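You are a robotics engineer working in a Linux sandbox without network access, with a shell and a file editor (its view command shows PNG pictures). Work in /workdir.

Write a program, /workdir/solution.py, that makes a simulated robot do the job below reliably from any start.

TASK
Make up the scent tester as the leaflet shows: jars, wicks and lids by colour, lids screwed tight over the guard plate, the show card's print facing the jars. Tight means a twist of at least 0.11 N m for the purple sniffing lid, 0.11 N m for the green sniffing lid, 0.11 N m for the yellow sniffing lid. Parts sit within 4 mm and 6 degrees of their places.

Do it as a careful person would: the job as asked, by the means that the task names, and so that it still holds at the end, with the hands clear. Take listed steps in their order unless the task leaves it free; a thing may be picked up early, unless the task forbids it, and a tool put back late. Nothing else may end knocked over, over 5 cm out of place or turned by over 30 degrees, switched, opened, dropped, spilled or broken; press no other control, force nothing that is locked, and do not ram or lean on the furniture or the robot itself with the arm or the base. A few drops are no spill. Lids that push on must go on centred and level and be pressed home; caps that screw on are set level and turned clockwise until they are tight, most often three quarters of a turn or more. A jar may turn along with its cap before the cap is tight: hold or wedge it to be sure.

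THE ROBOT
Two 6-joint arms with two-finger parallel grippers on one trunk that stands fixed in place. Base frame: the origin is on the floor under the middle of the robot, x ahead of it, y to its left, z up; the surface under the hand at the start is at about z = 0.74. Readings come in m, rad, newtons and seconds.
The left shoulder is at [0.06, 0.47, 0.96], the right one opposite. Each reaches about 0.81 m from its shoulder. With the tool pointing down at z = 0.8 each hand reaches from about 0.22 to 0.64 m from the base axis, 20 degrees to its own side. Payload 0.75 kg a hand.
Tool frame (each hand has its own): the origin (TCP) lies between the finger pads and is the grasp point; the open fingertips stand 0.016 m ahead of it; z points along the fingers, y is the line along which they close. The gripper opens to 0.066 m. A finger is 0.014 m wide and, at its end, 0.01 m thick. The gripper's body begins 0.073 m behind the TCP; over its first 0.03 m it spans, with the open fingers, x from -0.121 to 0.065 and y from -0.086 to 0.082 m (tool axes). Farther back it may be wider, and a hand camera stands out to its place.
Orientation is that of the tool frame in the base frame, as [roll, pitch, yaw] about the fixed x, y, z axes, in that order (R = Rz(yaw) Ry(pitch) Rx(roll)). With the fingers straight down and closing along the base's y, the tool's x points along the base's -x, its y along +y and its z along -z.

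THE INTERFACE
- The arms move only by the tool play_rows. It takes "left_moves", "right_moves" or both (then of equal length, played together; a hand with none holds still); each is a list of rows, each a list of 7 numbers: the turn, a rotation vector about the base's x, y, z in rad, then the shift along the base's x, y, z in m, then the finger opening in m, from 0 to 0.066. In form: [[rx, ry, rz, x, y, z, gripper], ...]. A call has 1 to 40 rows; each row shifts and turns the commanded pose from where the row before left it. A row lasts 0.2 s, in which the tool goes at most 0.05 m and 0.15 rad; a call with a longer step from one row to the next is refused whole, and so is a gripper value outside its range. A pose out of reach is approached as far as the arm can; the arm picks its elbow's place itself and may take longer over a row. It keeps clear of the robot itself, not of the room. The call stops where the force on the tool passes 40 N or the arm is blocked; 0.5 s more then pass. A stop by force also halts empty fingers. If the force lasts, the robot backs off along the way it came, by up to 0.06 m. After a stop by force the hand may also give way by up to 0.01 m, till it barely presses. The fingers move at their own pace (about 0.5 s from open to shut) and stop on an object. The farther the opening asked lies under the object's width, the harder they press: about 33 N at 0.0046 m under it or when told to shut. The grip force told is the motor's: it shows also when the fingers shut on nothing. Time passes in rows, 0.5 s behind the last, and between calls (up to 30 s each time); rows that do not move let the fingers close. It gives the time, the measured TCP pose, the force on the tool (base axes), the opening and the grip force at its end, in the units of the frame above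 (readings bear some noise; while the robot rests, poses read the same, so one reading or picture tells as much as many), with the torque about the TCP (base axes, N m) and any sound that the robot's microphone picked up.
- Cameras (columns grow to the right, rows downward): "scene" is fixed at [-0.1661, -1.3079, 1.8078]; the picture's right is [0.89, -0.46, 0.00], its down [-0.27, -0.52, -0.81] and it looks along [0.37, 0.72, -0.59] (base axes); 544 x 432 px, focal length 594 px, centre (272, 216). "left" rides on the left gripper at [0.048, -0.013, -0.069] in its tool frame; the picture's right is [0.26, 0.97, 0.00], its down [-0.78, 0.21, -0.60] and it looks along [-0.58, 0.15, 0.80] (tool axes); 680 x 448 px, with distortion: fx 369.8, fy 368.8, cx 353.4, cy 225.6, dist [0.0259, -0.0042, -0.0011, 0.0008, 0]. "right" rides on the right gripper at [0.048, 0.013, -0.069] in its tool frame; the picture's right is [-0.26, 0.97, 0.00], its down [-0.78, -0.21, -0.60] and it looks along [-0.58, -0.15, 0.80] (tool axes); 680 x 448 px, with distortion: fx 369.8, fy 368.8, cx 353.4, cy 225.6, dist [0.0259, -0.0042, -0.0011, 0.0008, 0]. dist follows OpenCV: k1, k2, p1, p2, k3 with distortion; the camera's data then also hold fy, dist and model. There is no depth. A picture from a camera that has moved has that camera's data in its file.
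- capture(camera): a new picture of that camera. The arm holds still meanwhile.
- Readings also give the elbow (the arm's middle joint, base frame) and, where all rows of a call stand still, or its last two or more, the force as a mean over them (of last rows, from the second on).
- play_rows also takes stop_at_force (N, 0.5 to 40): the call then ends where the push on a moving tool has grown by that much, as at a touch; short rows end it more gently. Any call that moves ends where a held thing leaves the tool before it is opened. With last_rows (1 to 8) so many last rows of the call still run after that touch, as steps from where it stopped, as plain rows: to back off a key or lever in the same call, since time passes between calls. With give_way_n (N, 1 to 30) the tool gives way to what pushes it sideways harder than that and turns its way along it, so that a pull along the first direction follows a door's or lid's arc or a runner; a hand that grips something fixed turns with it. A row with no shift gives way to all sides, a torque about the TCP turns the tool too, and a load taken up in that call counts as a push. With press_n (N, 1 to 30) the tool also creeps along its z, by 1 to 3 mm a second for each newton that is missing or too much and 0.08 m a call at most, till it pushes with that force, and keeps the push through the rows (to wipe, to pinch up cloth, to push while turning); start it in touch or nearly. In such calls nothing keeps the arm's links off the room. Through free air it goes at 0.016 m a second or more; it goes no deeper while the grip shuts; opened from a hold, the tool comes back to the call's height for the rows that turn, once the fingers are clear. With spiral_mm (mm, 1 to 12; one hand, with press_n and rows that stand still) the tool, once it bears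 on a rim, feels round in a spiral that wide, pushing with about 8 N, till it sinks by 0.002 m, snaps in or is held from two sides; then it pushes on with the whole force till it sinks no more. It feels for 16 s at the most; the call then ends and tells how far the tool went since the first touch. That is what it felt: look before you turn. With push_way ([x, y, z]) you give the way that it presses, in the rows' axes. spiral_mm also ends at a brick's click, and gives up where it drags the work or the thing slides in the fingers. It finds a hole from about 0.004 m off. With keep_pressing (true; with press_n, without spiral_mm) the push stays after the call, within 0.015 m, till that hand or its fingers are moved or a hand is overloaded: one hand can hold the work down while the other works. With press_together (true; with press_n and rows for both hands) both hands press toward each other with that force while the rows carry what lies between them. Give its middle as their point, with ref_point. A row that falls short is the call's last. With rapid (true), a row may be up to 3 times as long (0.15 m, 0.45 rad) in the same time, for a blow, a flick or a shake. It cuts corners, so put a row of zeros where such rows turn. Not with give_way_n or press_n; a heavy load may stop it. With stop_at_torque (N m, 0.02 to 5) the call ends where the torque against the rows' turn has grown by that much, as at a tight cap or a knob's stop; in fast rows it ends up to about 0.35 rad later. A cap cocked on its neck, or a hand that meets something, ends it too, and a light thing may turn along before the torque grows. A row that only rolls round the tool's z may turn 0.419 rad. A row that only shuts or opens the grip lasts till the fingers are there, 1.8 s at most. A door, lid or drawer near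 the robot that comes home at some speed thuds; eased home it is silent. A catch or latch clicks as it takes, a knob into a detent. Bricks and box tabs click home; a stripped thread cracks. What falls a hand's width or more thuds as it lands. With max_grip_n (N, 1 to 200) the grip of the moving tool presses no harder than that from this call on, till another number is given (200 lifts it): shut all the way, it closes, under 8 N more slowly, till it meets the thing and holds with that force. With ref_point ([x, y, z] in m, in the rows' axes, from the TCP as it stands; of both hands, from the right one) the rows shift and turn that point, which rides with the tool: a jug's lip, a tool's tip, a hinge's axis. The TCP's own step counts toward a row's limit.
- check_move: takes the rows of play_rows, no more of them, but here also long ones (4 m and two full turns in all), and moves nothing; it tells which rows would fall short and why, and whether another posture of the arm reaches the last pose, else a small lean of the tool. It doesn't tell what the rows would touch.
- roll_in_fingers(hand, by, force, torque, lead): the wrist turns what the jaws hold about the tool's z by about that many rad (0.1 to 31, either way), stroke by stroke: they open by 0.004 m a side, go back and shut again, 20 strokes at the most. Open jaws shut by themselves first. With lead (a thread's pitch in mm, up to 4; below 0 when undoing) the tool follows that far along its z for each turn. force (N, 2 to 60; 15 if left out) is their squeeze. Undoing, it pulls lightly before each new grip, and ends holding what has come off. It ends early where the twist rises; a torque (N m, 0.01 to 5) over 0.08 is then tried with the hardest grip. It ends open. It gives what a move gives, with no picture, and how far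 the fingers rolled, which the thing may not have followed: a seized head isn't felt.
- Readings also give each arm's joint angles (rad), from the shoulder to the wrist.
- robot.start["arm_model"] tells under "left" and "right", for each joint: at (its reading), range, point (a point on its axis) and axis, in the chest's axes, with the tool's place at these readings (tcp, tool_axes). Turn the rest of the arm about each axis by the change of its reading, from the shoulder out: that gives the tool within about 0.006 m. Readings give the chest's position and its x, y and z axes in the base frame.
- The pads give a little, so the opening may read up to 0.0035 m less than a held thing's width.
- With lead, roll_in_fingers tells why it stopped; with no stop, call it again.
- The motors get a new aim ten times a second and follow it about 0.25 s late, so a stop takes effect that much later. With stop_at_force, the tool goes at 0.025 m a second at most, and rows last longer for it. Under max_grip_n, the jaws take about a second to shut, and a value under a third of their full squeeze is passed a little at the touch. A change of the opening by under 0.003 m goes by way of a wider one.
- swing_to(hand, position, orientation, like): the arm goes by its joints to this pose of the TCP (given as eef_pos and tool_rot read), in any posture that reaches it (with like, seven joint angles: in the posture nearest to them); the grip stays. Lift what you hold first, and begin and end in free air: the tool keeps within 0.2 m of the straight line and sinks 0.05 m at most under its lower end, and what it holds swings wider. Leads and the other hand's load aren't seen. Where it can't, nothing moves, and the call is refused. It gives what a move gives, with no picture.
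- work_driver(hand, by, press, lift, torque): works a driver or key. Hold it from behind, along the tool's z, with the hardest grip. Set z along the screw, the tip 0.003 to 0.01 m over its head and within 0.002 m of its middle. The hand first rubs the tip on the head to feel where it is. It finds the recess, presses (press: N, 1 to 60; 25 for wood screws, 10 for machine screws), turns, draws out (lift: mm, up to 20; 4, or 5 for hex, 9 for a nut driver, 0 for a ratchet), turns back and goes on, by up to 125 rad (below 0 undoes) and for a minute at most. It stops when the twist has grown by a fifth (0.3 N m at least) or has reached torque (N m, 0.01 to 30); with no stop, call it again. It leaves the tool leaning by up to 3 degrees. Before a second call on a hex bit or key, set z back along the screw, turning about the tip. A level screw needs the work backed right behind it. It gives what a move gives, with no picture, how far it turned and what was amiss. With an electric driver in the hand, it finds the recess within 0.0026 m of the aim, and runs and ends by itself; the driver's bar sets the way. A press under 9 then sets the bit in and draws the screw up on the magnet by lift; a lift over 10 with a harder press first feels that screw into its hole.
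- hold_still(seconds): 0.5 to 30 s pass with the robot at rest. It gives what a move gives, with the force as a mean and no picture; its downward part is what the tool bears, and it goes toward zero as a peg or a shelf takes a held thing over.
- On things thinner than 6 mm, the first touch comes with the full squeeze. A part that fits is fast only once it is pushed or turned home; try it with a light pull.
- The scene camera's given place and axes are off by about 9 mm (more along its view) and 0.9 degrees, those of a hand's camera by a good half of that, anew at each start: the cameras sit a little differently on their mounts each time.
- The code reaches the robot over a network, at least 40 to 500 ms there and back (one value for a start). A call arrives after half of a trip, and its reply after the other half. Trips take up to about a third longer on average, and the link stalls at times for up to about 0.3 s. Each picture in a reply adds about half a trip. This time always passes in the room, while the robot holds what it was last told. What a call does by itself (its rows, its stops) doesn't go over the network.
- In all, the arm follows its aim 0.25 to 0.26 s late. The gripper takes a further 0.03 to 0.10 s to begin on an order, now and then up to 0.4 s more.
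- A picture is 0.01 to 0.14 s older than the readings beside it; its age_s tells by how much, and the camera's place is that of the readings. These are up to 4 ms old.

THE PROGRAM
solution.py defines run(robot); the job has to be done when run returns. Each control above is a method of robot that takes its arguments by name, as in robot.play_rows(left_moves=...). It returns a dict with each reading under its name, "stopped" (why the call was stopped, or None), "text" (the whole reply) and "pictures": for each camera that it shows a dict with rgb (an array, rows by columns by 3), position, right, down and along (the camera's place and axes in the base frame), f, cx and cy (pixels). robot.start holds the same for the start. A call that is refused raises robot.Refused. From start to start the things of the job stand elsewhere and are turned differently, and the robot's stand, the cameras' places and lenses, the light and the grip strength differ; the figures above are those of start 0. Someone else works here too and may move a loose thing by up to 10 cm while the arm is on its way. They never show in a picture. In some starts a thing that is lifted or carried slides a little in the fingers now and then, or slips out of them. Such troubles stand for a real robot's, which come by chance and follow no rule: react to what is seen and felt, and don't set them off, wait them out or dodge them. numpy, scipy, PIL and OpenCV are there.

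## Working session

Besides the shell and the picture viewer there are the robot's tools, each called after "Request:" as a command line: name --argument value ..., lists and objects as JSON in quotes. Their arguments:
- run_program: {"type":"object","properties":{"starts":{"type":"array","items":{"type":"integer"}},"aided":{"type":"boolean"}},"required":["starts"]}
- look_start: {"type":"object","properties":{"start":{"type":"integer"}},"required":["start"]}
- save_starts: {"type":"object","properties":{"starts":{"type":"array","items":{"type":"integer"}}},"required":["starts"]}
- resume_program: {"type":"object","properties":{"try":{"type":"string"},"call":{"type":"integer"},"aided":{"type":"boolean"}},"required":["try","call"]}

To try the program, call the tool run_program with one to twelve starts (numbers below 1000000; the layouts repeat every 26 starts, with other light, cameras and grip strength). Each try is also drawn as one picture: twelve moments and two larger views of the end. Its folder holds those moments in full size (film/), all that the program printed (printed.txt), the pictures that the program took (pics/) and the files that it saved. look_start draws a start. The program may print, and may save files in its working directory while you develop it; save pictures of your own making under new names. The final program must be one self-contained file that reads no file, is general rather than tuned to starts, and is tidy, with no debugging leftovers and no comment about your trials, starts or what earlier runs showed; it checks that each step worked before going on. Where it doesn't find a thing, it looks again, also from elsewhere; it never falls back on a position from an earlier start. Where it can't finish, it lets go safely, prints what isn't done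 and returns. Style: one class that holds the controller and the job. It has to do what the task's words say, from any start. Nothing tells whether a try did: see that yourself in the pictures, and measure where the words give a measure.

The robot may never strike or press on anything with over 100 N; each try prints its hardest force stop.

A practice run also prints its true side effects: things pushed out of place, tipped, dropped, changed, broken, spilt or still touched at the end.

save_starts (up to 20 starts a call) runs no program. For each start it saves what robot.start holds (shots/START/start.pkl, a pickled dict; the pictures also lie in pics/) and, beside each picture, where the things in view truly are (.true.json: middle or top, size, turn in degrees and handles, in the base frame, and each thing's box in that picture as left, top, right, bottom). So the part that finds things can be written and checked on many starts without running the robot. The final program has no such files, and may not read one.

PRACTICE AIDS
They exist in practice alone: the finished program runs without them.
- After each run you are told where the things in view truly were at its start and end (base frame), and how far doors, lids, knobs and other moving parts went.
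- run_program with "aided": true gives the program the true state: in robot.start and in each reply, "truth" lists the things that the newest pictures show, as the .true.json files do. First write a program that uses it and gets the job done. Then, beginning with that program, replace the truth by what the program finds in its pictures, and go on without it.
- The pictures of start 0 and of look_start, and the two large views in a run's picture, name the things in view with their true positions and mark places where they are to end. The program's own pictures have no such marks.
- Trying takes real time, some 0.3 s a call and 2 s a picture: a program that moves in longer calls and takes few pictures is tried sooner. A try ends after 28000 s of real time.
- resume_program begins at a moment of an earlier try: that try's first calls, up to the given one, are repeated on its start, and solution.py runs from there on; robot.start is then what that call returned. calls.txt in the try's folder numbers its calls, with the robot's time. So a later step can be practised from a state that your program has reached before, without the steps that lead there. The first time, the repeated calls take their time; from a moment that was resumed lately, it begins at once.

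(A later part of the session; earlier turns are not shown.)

Request:
run_program --starts '[700023,800019,799997,799998,799999,800001,800004,800008,800010,800011,800013,800018]'

```text
start 700023: the program ran to its end; ended at 1254 s after 573 calls; force stops 0; side effects: none; picture: runs/063_start700023/film.png
truly, at the start (base frame, m): tester base middle [0.444, -0.094, 0.754], turned -43.0 degrees; purple scent jar middle [0.655, 0.038, 0.77], turned 160.0 degrees; purple scent wick middle [0.514, 0.126, 0.762], turned 74.0 degrees; green scent jar middle [0.432, 0.089, 0.77], turned -169.0 degrees; green scent wick middle [0.559, 0.191, 0.762], turned 178.0 degrees; yellow scent jar middle [0.589, 0.071, 0.77], turned -98.0 degrees; yellow scent wick middle [0.331, 0.159, 0.762], turned -91.0 degrees; guard plate middle [0.612, -0.127, 0.747], turned -97.0 degrees; teal show card middle [0.626, -0.344, 0.801], turned -75.0 degrees; purple sniffing lid middle [0.415, -0.297, 0.748], turned -76.0 degrees; green sniffing lid middle [0.512, -0.286, 0.748], turned -94.0 degrees; yellow sniffing lid middle [0.352, -0.28, 0.748], turned 108.0 degrees; small left-foot grey bear slipper middle [0.387, 0.361, 0.773], turned -88.0 degrees; grey size ticket middle [0.577, 0.355, 0.767], turned -90.0 degrees; small right-foot purple rabbit slipper middle [0.387, 0.458, 0.768], turned 85.0 degrees; pink size ticket middle [0.613, 0.355, 0.767], turned -90.0 degrees
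truly, at the end (base frame, m): tester base middle [0.444, -0.094, 0.754], turned -43.0 degrees; purple scent jar middle [0.389, -0.056, 0.782], turned 136.0 degrees; green scent jar middle [0.437, -0.101, 0.782], turned 136.0 degrees; yellow scent jar middle [0.485, -0.147, 0.782], turned -135.0 degrees; guard plate middle [0.437, -0.1, 0.792], turned 136.0 degrees; teal show card middle [0.486, -0.05, 0.807], turned -43.0 degrees; purple sniffing lid middle [0.389, -0.056, 0.809], turned -43.0 degrees; green sniffing lid middle [0.437, -0.101, 0.809], turned -74.0 degrees; yellow sniffing lid middle [0.485, -0.147, 0.809], turned 117.0 degrees; small right-foot purple rabbit slipper middle [0.387, 0.458, 0.768], turned 85.0 degrees; small left-foot grey bear slipper middle [0.387, 0.361, 0.773], turned -88.0 degrees; purple size ticket middle [0.541, 0.355, 0.767], turned -90.0 degrees; grey size ticket middle [0.577, 0.355, 0.767], turned -90.0 degrees; long carton tray middle [0.387, 0.7, 0.753], turned -90.0 degrees; deep shelf board middle [0.397, -0.738, 0.753], turned -90.0 degrees; ticket holder middle [0.595, 0.355, 0.75], turned -90.0 degrees
The scent tester is made up.

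start 800019: the program ran to its end; ended at 1207 s after 563 calls; force stops 0; side effects: none; picture: runs/063_start800019/film.png
truly, at the start (base frame, m): tester base middle [0.444, -0.094, 0.754], turned -43.0 degrees; purple scent jar middle [0.655, 0.038, 0.77], turned 160.0 degrees; purple scent wick middle [0.514, 0.126, 0.762], turned 74.0 degrees; green scent jar middle [0.432, 0.089, 0.77], turned -169.0 degrees; green scent wick middle [0.559, 0.191, 0.762], turned 178.0 degrees; yellow scent jar middle [0.589, 0.071, 0.77], turned -98.0 degrees; yellow scent wick middle [0.331, 0.159, 0.762], turned -91.0 degrees; guard plate middle [0.612, -0.127, 0.747], turned -97.0 degrees; teal show card middle [0.626, -0.344, 0.801], turned -75.0 degrees; purple sniffing lid middle [0.415, -0.297, 0.748], turned -76.0 degrees; green sniffing lid middle [0.512, -0.286, 0.748], turned -94.0 degrees; yellow sniffing lid middle [0.352, -0.28, 0.748], turned 108.0 degrees; card holder middle [0.627, -0.344, 0.752], turned -75.0 degrees; small left-foot grey bear slipper middle [0.387, 0.361, 0.773], turned -88.0 degrees; tester leaflet middle [0.802, -0.099, 0.873], turned -92.0 degrees; small right-foot purple rabbit slipper middle [0.388, 0.458, 0.768], turned 85.0 degrees
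truly, at the end (base frame, m): tester base middle [0.446, -0.094, 0.754], turned -44.0 degrees; yellow scent jar middle [0.486, -0.147, 0.782], turned -135.0 degrees; guard plate middle [0.437, -0.101, 0.792], turned 135.0 degrees; teal show card middle [0.485, -0.054, 0.807], turned -44.0 degrees; green sniffing lid middle [0.439, -0.101, 0.809], turned -78.0 degrees; yellow sniffing lid middle [0.486, -0.147, 0.809], turned 119.0 degrees; small right-foot purple rabbit slipper middle [0.388, 0.458, 0.768], turned 85.0 degrees; small left-foot grey bear slipper middle [0.387, 0.361, 0.773], turned -88.0 degrees; purple size ticket middle [0.541, 0.355, 0.767], turned -90.0 degrees; grey size ticket middle [0.577, 0.355, 0.767], turned -90.0 degrees; long carton tray middle [0.387, 0.7, 0.753], turned -90.0 degrees; ticket holder middle [0.595, 0.355, 0.75], turned -90.0 degrees; pink size ticket middle [0.613, 0.355, 0.767], turned -90.0 degrees; deep shelf board middle [0.396, -0.738, 0.753], turned -90.0 degrees
The scent tester is made up.

start 799997: the program ran to its end; ended at 981 s after 559 calls; force stops 0; side effects: none; picture: runs/063_start799997/film.png
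truly, at the start (base frame, m): tester base middle [0.435, -0.055, 0.754], turned 44.0 degrees; purple scent jar middle [0.56, 0.102, 0.77], turned -172.0 degrees; purple scent wick middle [0.627, 0.119, 0.762], turned 113.0 degrees; green scent jar middle [0.457, 0.204, 0.77], turned -38.0 degrees; green scent wick middle [0.685, 0.121, 0.762], turned 148.0 degrees; yellow scent jar middle [0.445, 0.121, 0.77], turned 160.0 degrees; yellow scent wick middle [0.512, 0.181, 0.762], turned 80.0 degrees; guard plate middle [0.65, -0.077, 0.747], turned -102.0 degrees; teal show card middle [0.637, -0.31, 0.801], turned -90.0 degrees; purple sniffing lid middle [0.352, -0.273, 0.748], turned 137.0 degrees; green sniffing lid middle [0.564, -0.243, 0.748], turned -38.0 degrees; yellow sniffing lid middle [0.47, -0.256, 0.748], turned 170.0 degrees; card holder middle [0.638, -0.31, 0.752], turned -90.0 degrees; small left-foot grey bear slipper middle [0.387, 0.411, 0.773], turned -88.0 degrees
truly, at the end (base frame, m): tester base middle [0.436, -0.055, 0.754], turned 44.0 degrees; guard plate middle [0.443, -0.062, 0.792], turned -135.0 degrees; teal show card middle [0.397, -0.015, 0.807], turned 44.0 degrees; purple size ticket middle [0.541, 0.405, 0.767], turned -90.0 degrees; deep shelf board middle [0.396, -0.688, 0.753], turned -90.0 degrees; grey size ticket middle [0.577, 0.405, 0.767], turned -90.0 degrees; ticket holder middle [0.595, 0.405, 0.75], turned -90.0 degrees; pink size ticket middle [0.613, 0.405, 0.767], turned -90.0 degrees
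The scent tester is made up.

start 799998: the program ran to its end; ended at 1685 s after 817 calls; force stops 0; side effects: none; picture: runs/063_start799998/film.png
truly, at the start (base frame, m): tester base middle [0.448, -0.035, 0.754], turned 85.0 degrees; purple scent jar middle [0.659, 0.216, 0.77], turned 54.0 degrees; purple scent wick middle [0.591, 0.175, 0.762], turned -137.0 degrees; green scent jar middle [0.373, 0.125, 0.77], turned 0.0 degrees; green scent wick middle [0.501, 0.243, 0.762], turned 113.0 degrees; yellow scent jar middle [0.666, 0.12, 0.77], turned -14.0 degrees; yellow scent wick middle [0.336, 0.189, 0.762], turned -122.0 degrees; guard plate middle [0.59, -0.008, 0.747], turned -86.0 degrees; teal show card middle [0.659, -0.226, 0.801], turned -89.0 degrees; purple sniffing lid middle [0.368, -0.308, 0.748], turned 87.0 degrees; green sniffing lid middle [0.367, -0.196, 0.748], turned 128.0 degrees; yellow sniffing lid middle [0.525, -0.238, 0.748], turned -63.0 degrees; card holder middle [0.66, -0.226, 0.752], turned -89.0 degrees; small left-foot grey bear slipper middle [0.387, 0.461, 0.773], turned -88.0 degrees
truly, at the end (base frame, m): tester base middle [0.448, -0.035, 0.754], turned 85.0 degrees; yellow scent jar middle [0.463, 0.03, 0.782], turned -96.0 degrees; guard plate middle [0.457, -0.035, 0.792], turned -95.0 degrees; teal show card middle [0.392, -0.031, 0.807], turned 85.0 degrees; purple sniffing lid middle [0.452, -0.102, 0.809], turned 103.0 degrees; green sniffing lid middle [0.458, -0.036, 0.809], turned 149.0 degrees; yellow sniffing lid middle [0.463, 0.03, 0.809], turned 22.0 degrees; deep shelf board middle [0.396, -0.638, 0.753], turned -90.0 degrees; ticket holder middle [0.595,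 0.455, 0.75], turned -90.0 degrees; shallow shelf board middle [0.531, -0.638, 0.753], turned -90.0 degrees
Hitch: the right arm was stopped: stopped in row 10 (right hand): the held thing left the tool; the commanded pose is now the measured one.
Hitch: the right hand doesn't get to where it should.
Hitch: the card isn't where it was.
The scent tester is made up.

start 799999: the program ran to its end; ended at 1131 s after 585 calls; force stops 0; side effects: none; picture: runs/063_start799999/film.png
truly, at the start (base frame, m): tester base middle [0.501, -0.092, 0.754], turned 178.0 degrees; purple scent jar middle [0.673, 0.085, 0.77], turned 76.0 degrees; purple scent wick middle [0.576, 0.174, 0.762], turned 62.0 degrees; green scent jar middle [0.452, 0.106, 0.77], turned -156.0 degrees; green scent wick middle [0.673, 0.159, 0.762], turned 64.0 degrees; yellow scent jar middle [0.546, 0.081, 0.77], turned -143.0 degrees; yellow scent wick middle [0.479, 0.167, 0.762], turned 37.0 degrees; guard plate middle [0.679, -0.161, 0.747], turned -102.0 degrees; teal show card middle [0.687, -0.372, 0.801], turned -88.0 degrees; purple sniffing lid middle [0.526, -0.365, 0.748], turned -124.0 degrees; green sniffing lid middle [0.553, -0.254, 0.748], turned -75.0 degrees; yellow sniffing lid middle [0.469, -0.291, 0.748], turned 78.0 degrees
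truly, at the end (base frame, m): tester base middle [0.501, -0.093, 0.754], turned 178.0 degrees; purple scent jar middle [0.568, -0.084, 0.782], turned 88.0 degrees; green scent jar middle [0.502, -0.083, 0.782], turned 177.0 degrees; yellow scent jar middle [0.436, -0.081, 0.782], turned 177.0 degrees; guard plate middle [0.501, -0.082, 0.792], turned 178.0 degrees; teal show card middle [0.499, -0.149, 0.807], turned 178.0 degrees; purple sniffing lid middle [0.568, -0.084, 0.809], turned -28.0 degrees; green sniffing lid middle [0.502, -0.083, 0.809], turned -45.0 degrees; yellow sniffing lid middle [0.436, -0.081, 0.809], turned 113.0 degrees
Hitch: the yellow jar won't go into its place.
The scent tester is made up.

start 800001: the program ran to its end; ended at 1101 s after 577 calls; force stops 0; side effects: none; picture: runs/063_start800001/film.png
truly, at the start (base frame, m): tester base middle [0.438, -0.029, 0.754], turned 136.0 degrees; purple scent jar middle [0.641, 0.184, 0.77], turned 30.0 degrees; purple scent wick middle [0.651, 0.266, 0.762], turned 134.0 degrees; green scent jar middle [0.396, 0.13, 0.77], turned 175.0 degrees; green scent wick middle [0.51, 0.161, 0.762], turned 42.0 degrees; yellow scent jar middle [0.429, 0.205, 0.77], turned 98.0 degrees; yellow scent wick middle [0.45, 0.265, 0.762], turned 0.0 degrees; guard plate middle [0.598, 0.017, 0.747], turned -92.0 degrees; teal show card middle [0.617, -0.267, 0.801], turned -98.0 degrees; purple sniffing lid middle [0.437, -0.316, 0.748], turned 14.0 degrees; green sniffing lid middle [0.49, -0.218, 0.748], turned 134.0 degrees; yellow sniffing lid middle [0.403, -0.219, 0.748], turned 120.0 degrees; small left-foot grey bear slipper middle [0.387, 0.461, 0.773],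 turned -88.0 degrees
truly, at the end (base frame, m): tester base middle [0.438, -0.029, 0.754], turned 136.0 degrees; purple scent jar middle [0.492, -0.068, 0.782], turned 46.0 degrees; green scent jar middle [0.445, -0.022, 0.782], turned -134.0 degrees; yellow scent jar middle [0.398, 0.024, 0.782], turned 44.0 degrees; guard plate middle [0.444, -0.022, 0.792], turned -44.0 degrees; teal show card middle [0.398, -0.069, 0.807], turned 136.0 degrees; purple sniffing lid middle [0.492, -0.068, 0.809], turned 75.0 degrees; green sniffing lid middle [0.445, -0.022, 0.809], turned 168.0 degrees; yellow sniffing lid middle [0.398, 0.024, 0.809], turned 172.0 degrees; small left-foot grey bear slipper middle [0.387, 0.461, 0.773], turned -88.0 degrees; small right-foot purple rabbit slipper middle [0.388, 0.558, 0.768], turned 85.0 degrees; deep shelf board middle [0.396, -0.638, 0.753], turned -90.0 degrees; purple size ticket middle [0.541, 0.455, 0.767], turned -90.0 degrees; grey size ticket middle [0.577, 0.455, 0.767], turned -90.0 degrees; ticket holder middle [0.595, 0.455, 0.75], turned -90.0 degrees; pink size ticket middle [0.613, 0.455, 0.767], turned -90.0 degrees
Hitch: the yellow lid won't go into its place.
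The scent tester is made up.

start 800004: the program ran to its end; ended at 1101 s after 549 calls; force stops 0; side effects: none; picture: runs/063_start800004/film.png
truly, at the start (base frame, m): tester base middle [0.403, -0.053, 0.754], turned 63.0 degrees; purple scent jar middle [0.602, 0.156, 0.77], turned -66.0 degrees; purple scent wick middle [0.64, 0.237, 0.762], turned -32.0 degrees; green scent jar middle [0.389, 0.142, 0.77], turned 106.0 degrees; green scent wick middle [0.444, 0.292, 0.762], turned 72.0 degrees; yellow scent jar middle [0.517, 0.108, 0.77], turned -162.0 degrees; yellow scent wick middle [0.489, 0.271, 0.762], turned 40.0 degrees; guard plate middle [0.604, 0.001, 0.747], turned 79.0 degrees; teal show card middle [0.59, -0.225, 0.801], turned -91.0 degrees; purple sniffing lid middle [0.467, -0.315, 0.748], turned -156.0 degrees; green sniffing lid middle [0.51, -0.23, 0.748], turned 122.0 degrees; yellow sniffing lid middle [0.433, -0.233, 0.748], turned -62.0 degrees; card holder middle [0.591, -0.225, 0.752], turned -91.0 degrees; small left-foot grey bear slipper middle [0.387, 0.461, 0.773], turned -88.0 degrees
truly, at the end (base frame, m): tester base middle [0.403, -0.053, 0.754], turned 64.0 degrees; purple scent jar middle [0.383, -0.116, 0.782], turned -117.0 degrees; guard plate middle [0.414, -0.056, 0.792], turned 64.0 degrees; teal show card middle [0.352, -0.027, 0.807], turned 64.0 degrees; purple sniffing lid middle [0.383, -0.116, 0.809], turned -148.0 degrees; green sniffing lid middle [0.413, -0.057, 0.809], turned -175.0 degrees; yellow sniffing lid middle [0.441, 0.002, 0.809], turned -39.0 degrees; small left-foot grey bear slipper middle [0.387, 0.461, 0.773], turned -88.0 degrees; small right-foot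 purple rabbit slipper middle [0.388, 0.558, 0.768], turned 85.0 degrees; deep shelf board middle [0.396, -0.638, 0.753], turned -90.0 degrees; purple size ticket middle [0.541, 0.455, 0.767], turned -90.0 degrees; grey size ticket middle [0.577, 0.455, 0.767], turned -90.0 degrees; ticket holder middle [0.595, 0.455, 0.75], turned -90.0 degrees; shallow shelf board middle [0.531, -0.638, 0.753], turned -90.0 degrees; pink size ticket middle [0.613, 0.455, 0.767], turned -90.0 degrees
Hitch: the purple jar isn't where it was.
The scent tester is made up.

start 800008: the program ran to its end; ended at 1146 s after 601 calls; force stops 0; side effects: none; picture: runs/063_start800008/film.png
truly, at the start (base frame, m): tester base middle [0.481, -0.157, 0.754], turned 86.0 degrees; purple scent jar middle [0.542, 0.008, 0.77], turned 94.0 degrees; purple scent wick middle [0.405, 0.083, 0.762], turned 64.0 degrees; green scent jar middle [0.407, 0.018, 0.77], turned 136.0 degrees; green scent wick middle [0.637, 0.149, 0.762], turned -100.0 degrees; yellow scent jar middle [0.56, 0.09, 0.77], turned -76.0 degrees; yellow scent wick middle [0.531, 0.183, 0.762], turned 17.0 degrees; guard plate middle [0.63, -0.087, 0.747], turned -82.0 degrees; teal show card middle [0.64, -0.344, 0.801], turned -77.0 degrees; purple sniffing lid middle [0.411, -0.356, 0.748], turned 24.0 degrees; green sniffing lid middle [0.525, -0.342, 0.748], turned 32.0 degrees; yellow sniffing lid middle [0.361, -0.254, 0.748], turned -24.0 degrees; small left-foot grey bear slipper middle [0.387, 0.361, 0.773], turned -88.0 degrees; purple size ticket middle [0.541, 0.355, 0.767], turned -90.0 degrees
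truly, at the end (base frame, m): tester base middle [0.481, -0.157, 0.754], turned 86.0 degrees; purple scent jar middle [0.486, -0.223, 0.782], turned -4.0 degrees; yellow scent jar middle [0.496, -0.092, 0.782], turned -5.0 degrees; guard plate middle [0.491, -0.158, 0.792], turned -94.0 degrees; teal show card middle [0.421, -0.153, 0.807], turned 86.0 degrees; purple sniffing lid middle [0.486, -0.223, 0.809], turned 44.0 degrees; green sniffing lid middle [0.491, -0.157, 0.809], turned 113.0 degrees; yellow sniffing lid middle [0.496, -0.092, 0.809], turned 39.0 degrees; small right-foot purple rabbit slipper middle [0.388, 0.458, 0.768], turned 85.0 degrees; small left-foot grey bear slipper middle [0.387, 0.361, 0.773], turned -88.0 degrees; purple size ticket middle [0.541, 0.355, 0.767], turned -90.0 degrees; long carton tray middle [0.387, 0.7, 0.753], turned -90.0 degrees; grey size ticket middle [0.577, 0.355, 0.767], turned -90.0 degrees; deep shelf board middle [0.396, -0.738, 0.753], turned -90.0 degrees; ticket holder middle [0.595, 0.355, 0.75], turned -90.0 degrees; pink size ticket middle [0.613, 0.355, 0.767], turned -90.0 degrees
Hitch: the yellow lid won't go into its place.
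The scent tester is made up.

start 800010: the program ran to its end; ended at 1009 s after 559 calls; force stops 0; side effects: none; picture: runs/063_start800010/film.png
truly, at the start (base frame, m): tester base middle [0.451, -0.074, 0.754], turned 161.0 degrees; purple scent jar middle [0.564, 0.121, 0.77], turned 5.0 degrees; purple scent wick middle [0.412, 0.167, 0.762], turned -110.0 degrees; green scent jar middle [0.384, 0.076, 0.77], turned -167.0 degrees; green scent wick middle [0.664, 0.231, 0.762], turned -155.0 degrees; yellow scent jar middle [0.491, 0.133, 0.77], turned 127.0 degrees; yellow scent wick middle [0.417, 0.257, 0.762], turned -122.0 degrees; guard plate middle [0.61, -0.07, 0.747], turned -88.0 degrees; teal show card middle [0.576, -0.358, 0.801], turned -92.0 degrees; purple sniffing lid middle [0.456, -0.346, 0.748], turned 133.0 degrees; green sniffing lid middle [0.46, -0.234, 0.748], turned 92.0 degrees; yellow sniffing lid middle [0.393, -0.256, 0.748], turned -70.0 degrees; small left-foot grey bear slipper middle [0.387, 0.411, 0.773], turned -88.0 degrees; card holder middle [0.577, -0.358, 0.752], turned -92.0 degrees
truly, at the end (base frame, m): tester base middle [0.451, -0.074, 0.754], turned 161.0 degrees; purple scent jar middle [0.517, -0.086, 0.782], turned -20.0 degrees; green scent jar middle [0.455, -0.065, 0.782], turned 160.0 degrees; yellow scent jar middle [0.392, -0.043, 0.782], turned 160.0 degrees; guard plate middle [0.456, -0.065, 0.792], turned 162.0 degrees; teal show card middle [0.432, -0.132, 0.807], turned 161.0 degrees; purple sniffing lid middle [0.517, -0.086, 0.809], turned 152.0 degrees; green sniffing lid middle [0.455, -0.065, 0.809], turned 116.0 degrees; yellow sniffing lid middle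 [0.392, -0.043, 0.809], turned -37.0 degrees; deep shelf board middle [0.396, -0.688, 0.753], turned -90.0 degrees; card holder middle [0.576, -0.358, 0.752], turned -93.0 degrees
The scent tester is made up.

start 800011: the program ran to its end; ended at 1397 s after 649 calls; force stops 0; side effects: none; picture: runs/063_start800011/film.png
truly, at the start (base frame, m): tester base middle [0.454, -0.048, 0.754], turned 3.0 degrees; purple scent jar middle [0.722, 0.148, 0.77], turned 27.0 degrees; purple scent wick middle [0.387, 0.225, 0.762], turned 100.0 degrees; green scent jar middle [0.473, 0.075, 0.77], turned 125.0 degrees; green scent wick middle [0.642, 0.192, 0.762], turned -117.0 degrees; yellow scent jar middle [0.446, 0.164, 0.77], turned -8.0 degrees; yellow scent wick middle [0.532, 0.177, 0.762], turned 78.0 degrees; guard plate middle [0.617, -0.012, 0.747], turned -87.0 degrees; teal show card middle [0.618, -0.23, 0.801], turned -88.0 degrees; purple sniffing lid middle [0.387, -0.295, 0.748], turned -1.0 degrees; green sniffing lid middle [0.511, -0.241, 0.748], turned 50.0 degrees; yellow sniffing lid middle [0.355, -0.224, 0.748], turned 14.0 degrees; card holder middle [0.619, -0.23, 0.752], turned -88.0 degrees; tester leaflet middle [0.776, -0.111, 0.873], turned -87.0 degrees
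truly, at the end (base frame, m): tester base middle [0.454, -0.048, 0.754], turned 3.0 degrees; guard plate middle [0.454, -0.058, 0.792], turned 3.0 degrees; teal show card middle [0.452, 0.01, 0.807], turned 3.0 degrees; yellow sniffing lid middle [0.52, -0.055, 0.809], turned 106.0 degrees; deep shelf board middle [0.396, -0.638, 0.753], turned -90.0 degrees; shallow shelf board middle [0.531, -0.638, 0.753], turned -90.0 degrees
Hitch: the plate won't go into its place.
The scent tester is made up.

start 800013: the program ran to its end; ended at 1138 s after 548 calls; force stops 0; side effects: none; picture: runs/063_start800013/film.png
truly, at the start (base frame, m): tester base middle [0.403, -0.055, 0.754], turned 85.0 degrees; purple scent jar middle [0.527, -0.086, 0.77], turned 107.0 degrees; purple scent wick middle [0.482, 0.132, 0.762], turned 71.0 degrees; green scent jar middle [0.35, 0.166, 0.77], turned -114.0 degrees; green scent wick middle [0.694, 0.2, 0.762], turned 42.0 degrees; yellow scent jar middle [0.544, 0.135, 0.77], turned -115.0 degrees; yellow scent wick middle [0.423, 0.127, 0.762], turned -140.0 degrees; guard plate middle [0.608, -0.054, 0.747], turned -92.0 degrees; teal show card middle [0.599, -0.295, 0.801], turned -90.0 degrees; purple sniffing lid middle [0.509, -0.336, 0.748], turned -150.0 degrees; green sniffing lid middle [0.527, -0.237, 0.748], turned -1.0 degrees; yellow sniffing lid middle [0.428, -0.261, 0.748], turned -17.0 degrees; small left-foot grey bear slipper middle [0.387, 0.411, 0.773], turned -88.0 degrees; card holder middle [0.6, -0.295, 0.752], turned -90.0 degrees
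truly, at the end (base frame, m): tester base middle [0.403, -0.055, 0.754], turned 85.0 degrees; purple scent jar middle [0.406, -0.121, 0.782], turned 173.0 degrees; yellow scent jar middle [0.419, 0.01, 0.782], turned 173.0 degrees; guard plate middle [0.413, -0.056, 0.792], turned 85.0 degrees; teal show card middle [0.345, -0.049, 0.807], turned 85.0 degrees; purple sniffing lid middle [0.406, -0.121, 0.809], turned 112.0 degrees; green sniffing lid middle [0.413, -0.056, 0.809], turned 72.0 degrees; yellow sniffing lid middle [0.419, 0.01, 0.809], turned 23.0 degrees; small left-foot grey bear slipper middle [0.387, 0.411, 0.773], turned -88.0 degrees; deep shelf board middle [0.396, -0.688, 0.753], turned -90.0 degrees
Hitch: the green jar isn't where it was.
The scent tester is made up.

start 800018: the program ran to its end; ended at 1074 s after 582 calls; force stops 0; side effects: none; picture: runs/063_start800018/film.png
truly, at the start (base frame, m): tester base middle [0.49, -0.106, 0.754], turned -90.0 degrees; purple scent jar middle [0.602, 0.023, 0.77], turned 31.0 degrees; purple scent wick middle [0.522, 0.057, 0.762], turned -107.0 degrees; green scent jar middle [0.416, 0.06, 0.77], turned -157.0 degrees; green scent wick middle [0.554, 0.146, 0.762], turned 137.0 degrees; yellow scent jar middle [0.492, 0.137, 0.77], turned 20.0 degrees; yellow scent wick middle [0.358, 0.2, 0.762], turned 134.0 degrees; guard plate middle [0.608, -0.138, 0.747], turned -87.0 degrees; teal show card middle [0.586, -0.345, 0.801], turned -90.0 degrees; purple sniffing lid middle [0.492, -0.435, 0.748], turned -51.0 degrees; green sniffing lid middle [0.407, -0.26, 0.748], turned -88.0 degrees; yellow sniffing lid middle [0.472, -0.36, 0.748], turned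 161.0 degrees; card holder middle [0.587, -0.345, 0.752], turned -90.0 degrees; small left-foot grey bear slipper middle [0.387, 0.361, 0.773], turned -88.0 degrees
truly, at the end (base frame, m): tester base middle [0.489, -0.106, 0.754], turned -90.0 degrees; purple scent jar middle [0.48, -0.04, 0.782], turned 0.0 degrees; green scent jar middle [0.479, -0.106, 0.782], turned -92.0 degrees; yellow scent jar middle [0.479, -0.172, 0.782], turned -2.0 degrees; guard plate middle [0.479, -0.105, 0.792], turned -91.0 degrees; teal show card middle [0.545, -0.107, 0.807], turned -90.0 degrees; purple sniffing lid middle [0.48, -0.04, 0.809], turned 33.0 degrees; green sniffing lid middle [0.479, -0.106, 0.809], turned -69.0 degrees; yellow sniffing lid middle [0.479, -0.172, 0.809], turned 142.0 degrees; small left-foot grey bear slipper middle [0.387, 0.361, 0.773], turned -88.0 degrees; purple size ticket middle [0.541, 0.355, 0.767], turned -90.0 degrees; long carton tray middle [0.387, 0.7, 0.753], turned -90.0 degrees; grey size ticket middle [0.577, 0.355, 0.767], turned -90.0 degrees; deep shelf board middle [0.397, -0.738, 0.753], turned -90.0 degrees; card holder middle [0.585, -0.345, 0.752], turned -90.0 degrees; ticket holder middle [0.595, 0.355, 0.75], turned -90.0 degrees
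The scent tester is made up.
```

```bash
cd /workdir/dev; cmp final_063.py /workdir/solution.py && echo same; cat > t_end.py <<'E'
import glob,json,cv2,numpy as np
B={700023:(.444,-.094),800019:(.446,-.094),799997:(.436,-.055),799998:(.448,-.035),799999:(.501,-.093),800001:(.438,-.029),800004:(.403,-.053),800008:(.481,-.157),800010:(.451,-.074),800011:(.454,-.048),800013:(.403,-.055),800018:(.489,-.106)}
for s in (800019,799997,800011,799998):
    F=sorted(glob.glob('/workdir/runs/063_start%d/pics/*.png'%s),key=lambda f:int(f.split('/')[-1].split('_')[0]))
    print(s,' '.join(f.split('/')[-1][:-4].replace('_left','L').replace('_right','R') for f in F[(70 if s==799998 else -62):]))
E
python3 t_end.py; grep -n swing ../runs/063_start799998/calls.txt
```

```text
same
800019 265R 279R 281R 284R 288R 290R 292R 302R 304R 320R 335R 352R 362R 364R 366R 370R 372R 379R 391R 394R 409R 422R 439R 451R 453R 456R 461R 463R 466R 478R 480R 497R 510R 527R 536R 539R 542R 550R 553R 554L 556L 558L 567L 571L 572R 575L 576R 577L 580L 583L 584R 589L 590R 595L 596R 599L 601R 605L 606R 608L 609R 614R
799997 239R 241R 248R 251R 258R 260R 265R 270R 272R 275R 283R 286R 289R 294R 296R 299R 313R 315R 333R 348R 364R 376R 378R 381R 386R 389R 392R 403R 406R 422R 436R 452R 462R 464R 467R 472R 474R 480R 493R 495R 503R 513R 524R 532R 544R 551R 567R 575R 577R 579R 583R 586R 587L 588R 592R 595R 596L 599R 600L 602R 603L 608L
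800011 298R 300R 303R 309R 319R 323R 334R 336R 339R 343R 345R 348R 359R 361R 375R 390R 405R 418R 420R 422R 427R 429R 431R 443R 445R 461R 474R 495R 507R 510R 513R 518R 520R 523R 537R 539R 549R 560R 571R 582R 592R 603R 614R 623R 636R 643R 652R 665R 667R 669R 675R 678R 679L 681R 682L 683R 689R 695R 696L 698R 699L 705L
799998 253L 256L 259L 267L 271R 275R 282R 284R 290R 299R 302R 316R 330R 355R 368R 370R 373R 378R 380R 382R 392R 394R 408R 418R 432R 446R 456R 471R 473R 476R 480R 482R 485R 494R 498L 510L 521L 534L 548L 564L 576L 579R 581R 592L 594L 596L 598L 602R 604R 606R 608R 610R 612R 618R 621R 622L 624L 626L 635L 638L 639R 641R 643R 652R 655R 656L 658L 660L 670L 673L 674R 677R 679R 687R 690R 691L 693L 695L 704L 707L 708R 711R 713R 722R 725R 726L 728L 731L 740L 743L 744R 746R 748R 757R 760R 761L 776R 777L 779L 782L 790L 793L 794R 796R 798R 804L 805R 807R 809R 817R 820R 821L 823L 825L 833L 836L 837R 839R 842R 851R 854R 855L 857R 858L 859R 865R 868R 869L 871R 872L 877L
1:1 1.4 s swing_to
2:2 2.4 s swing_to
531:531 1088.1 s swing_to
```

View /workdir/runs/063_start799998/film.png

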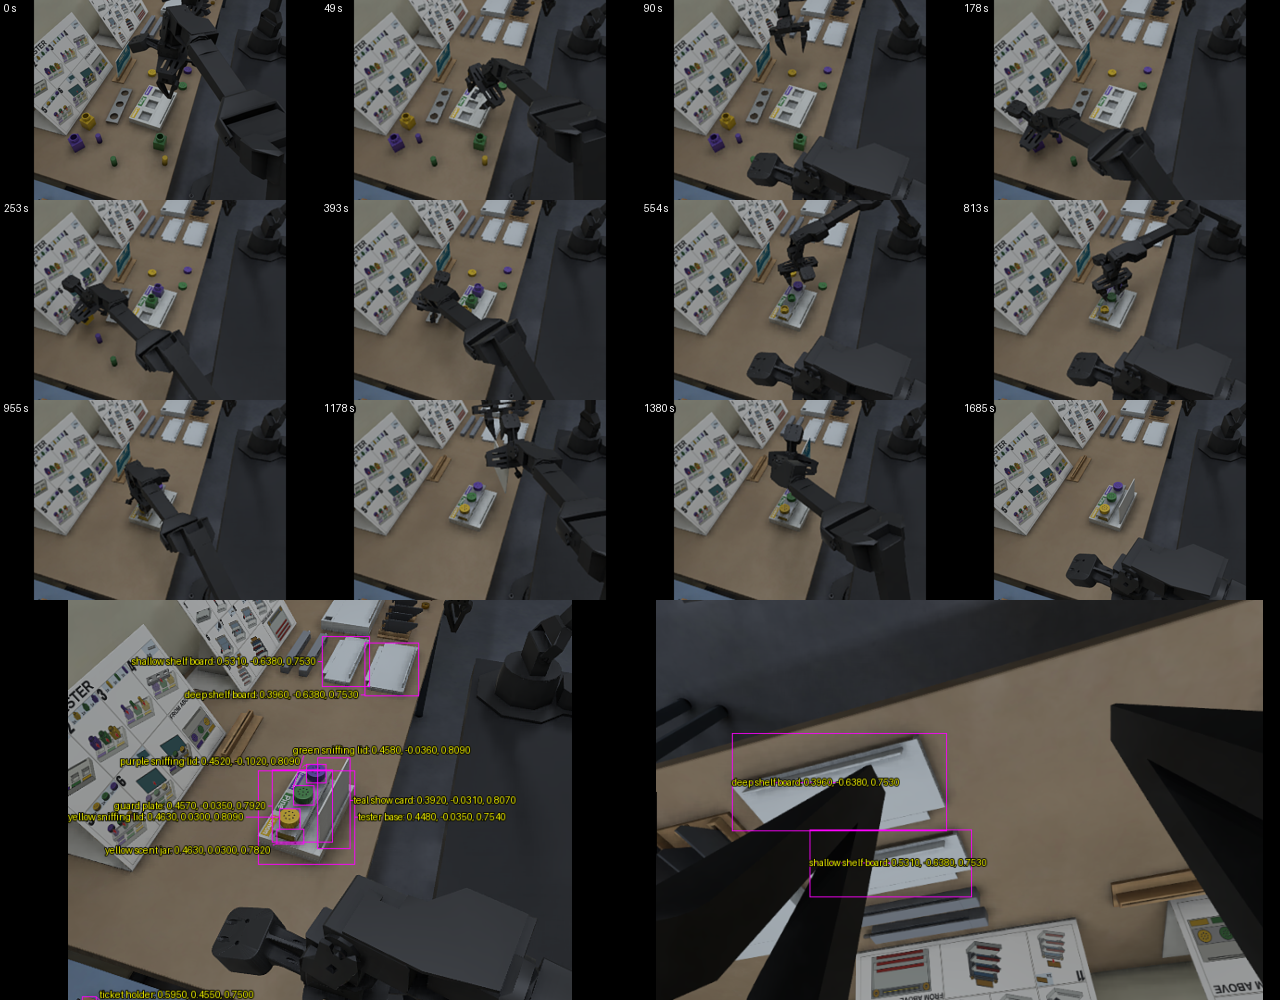

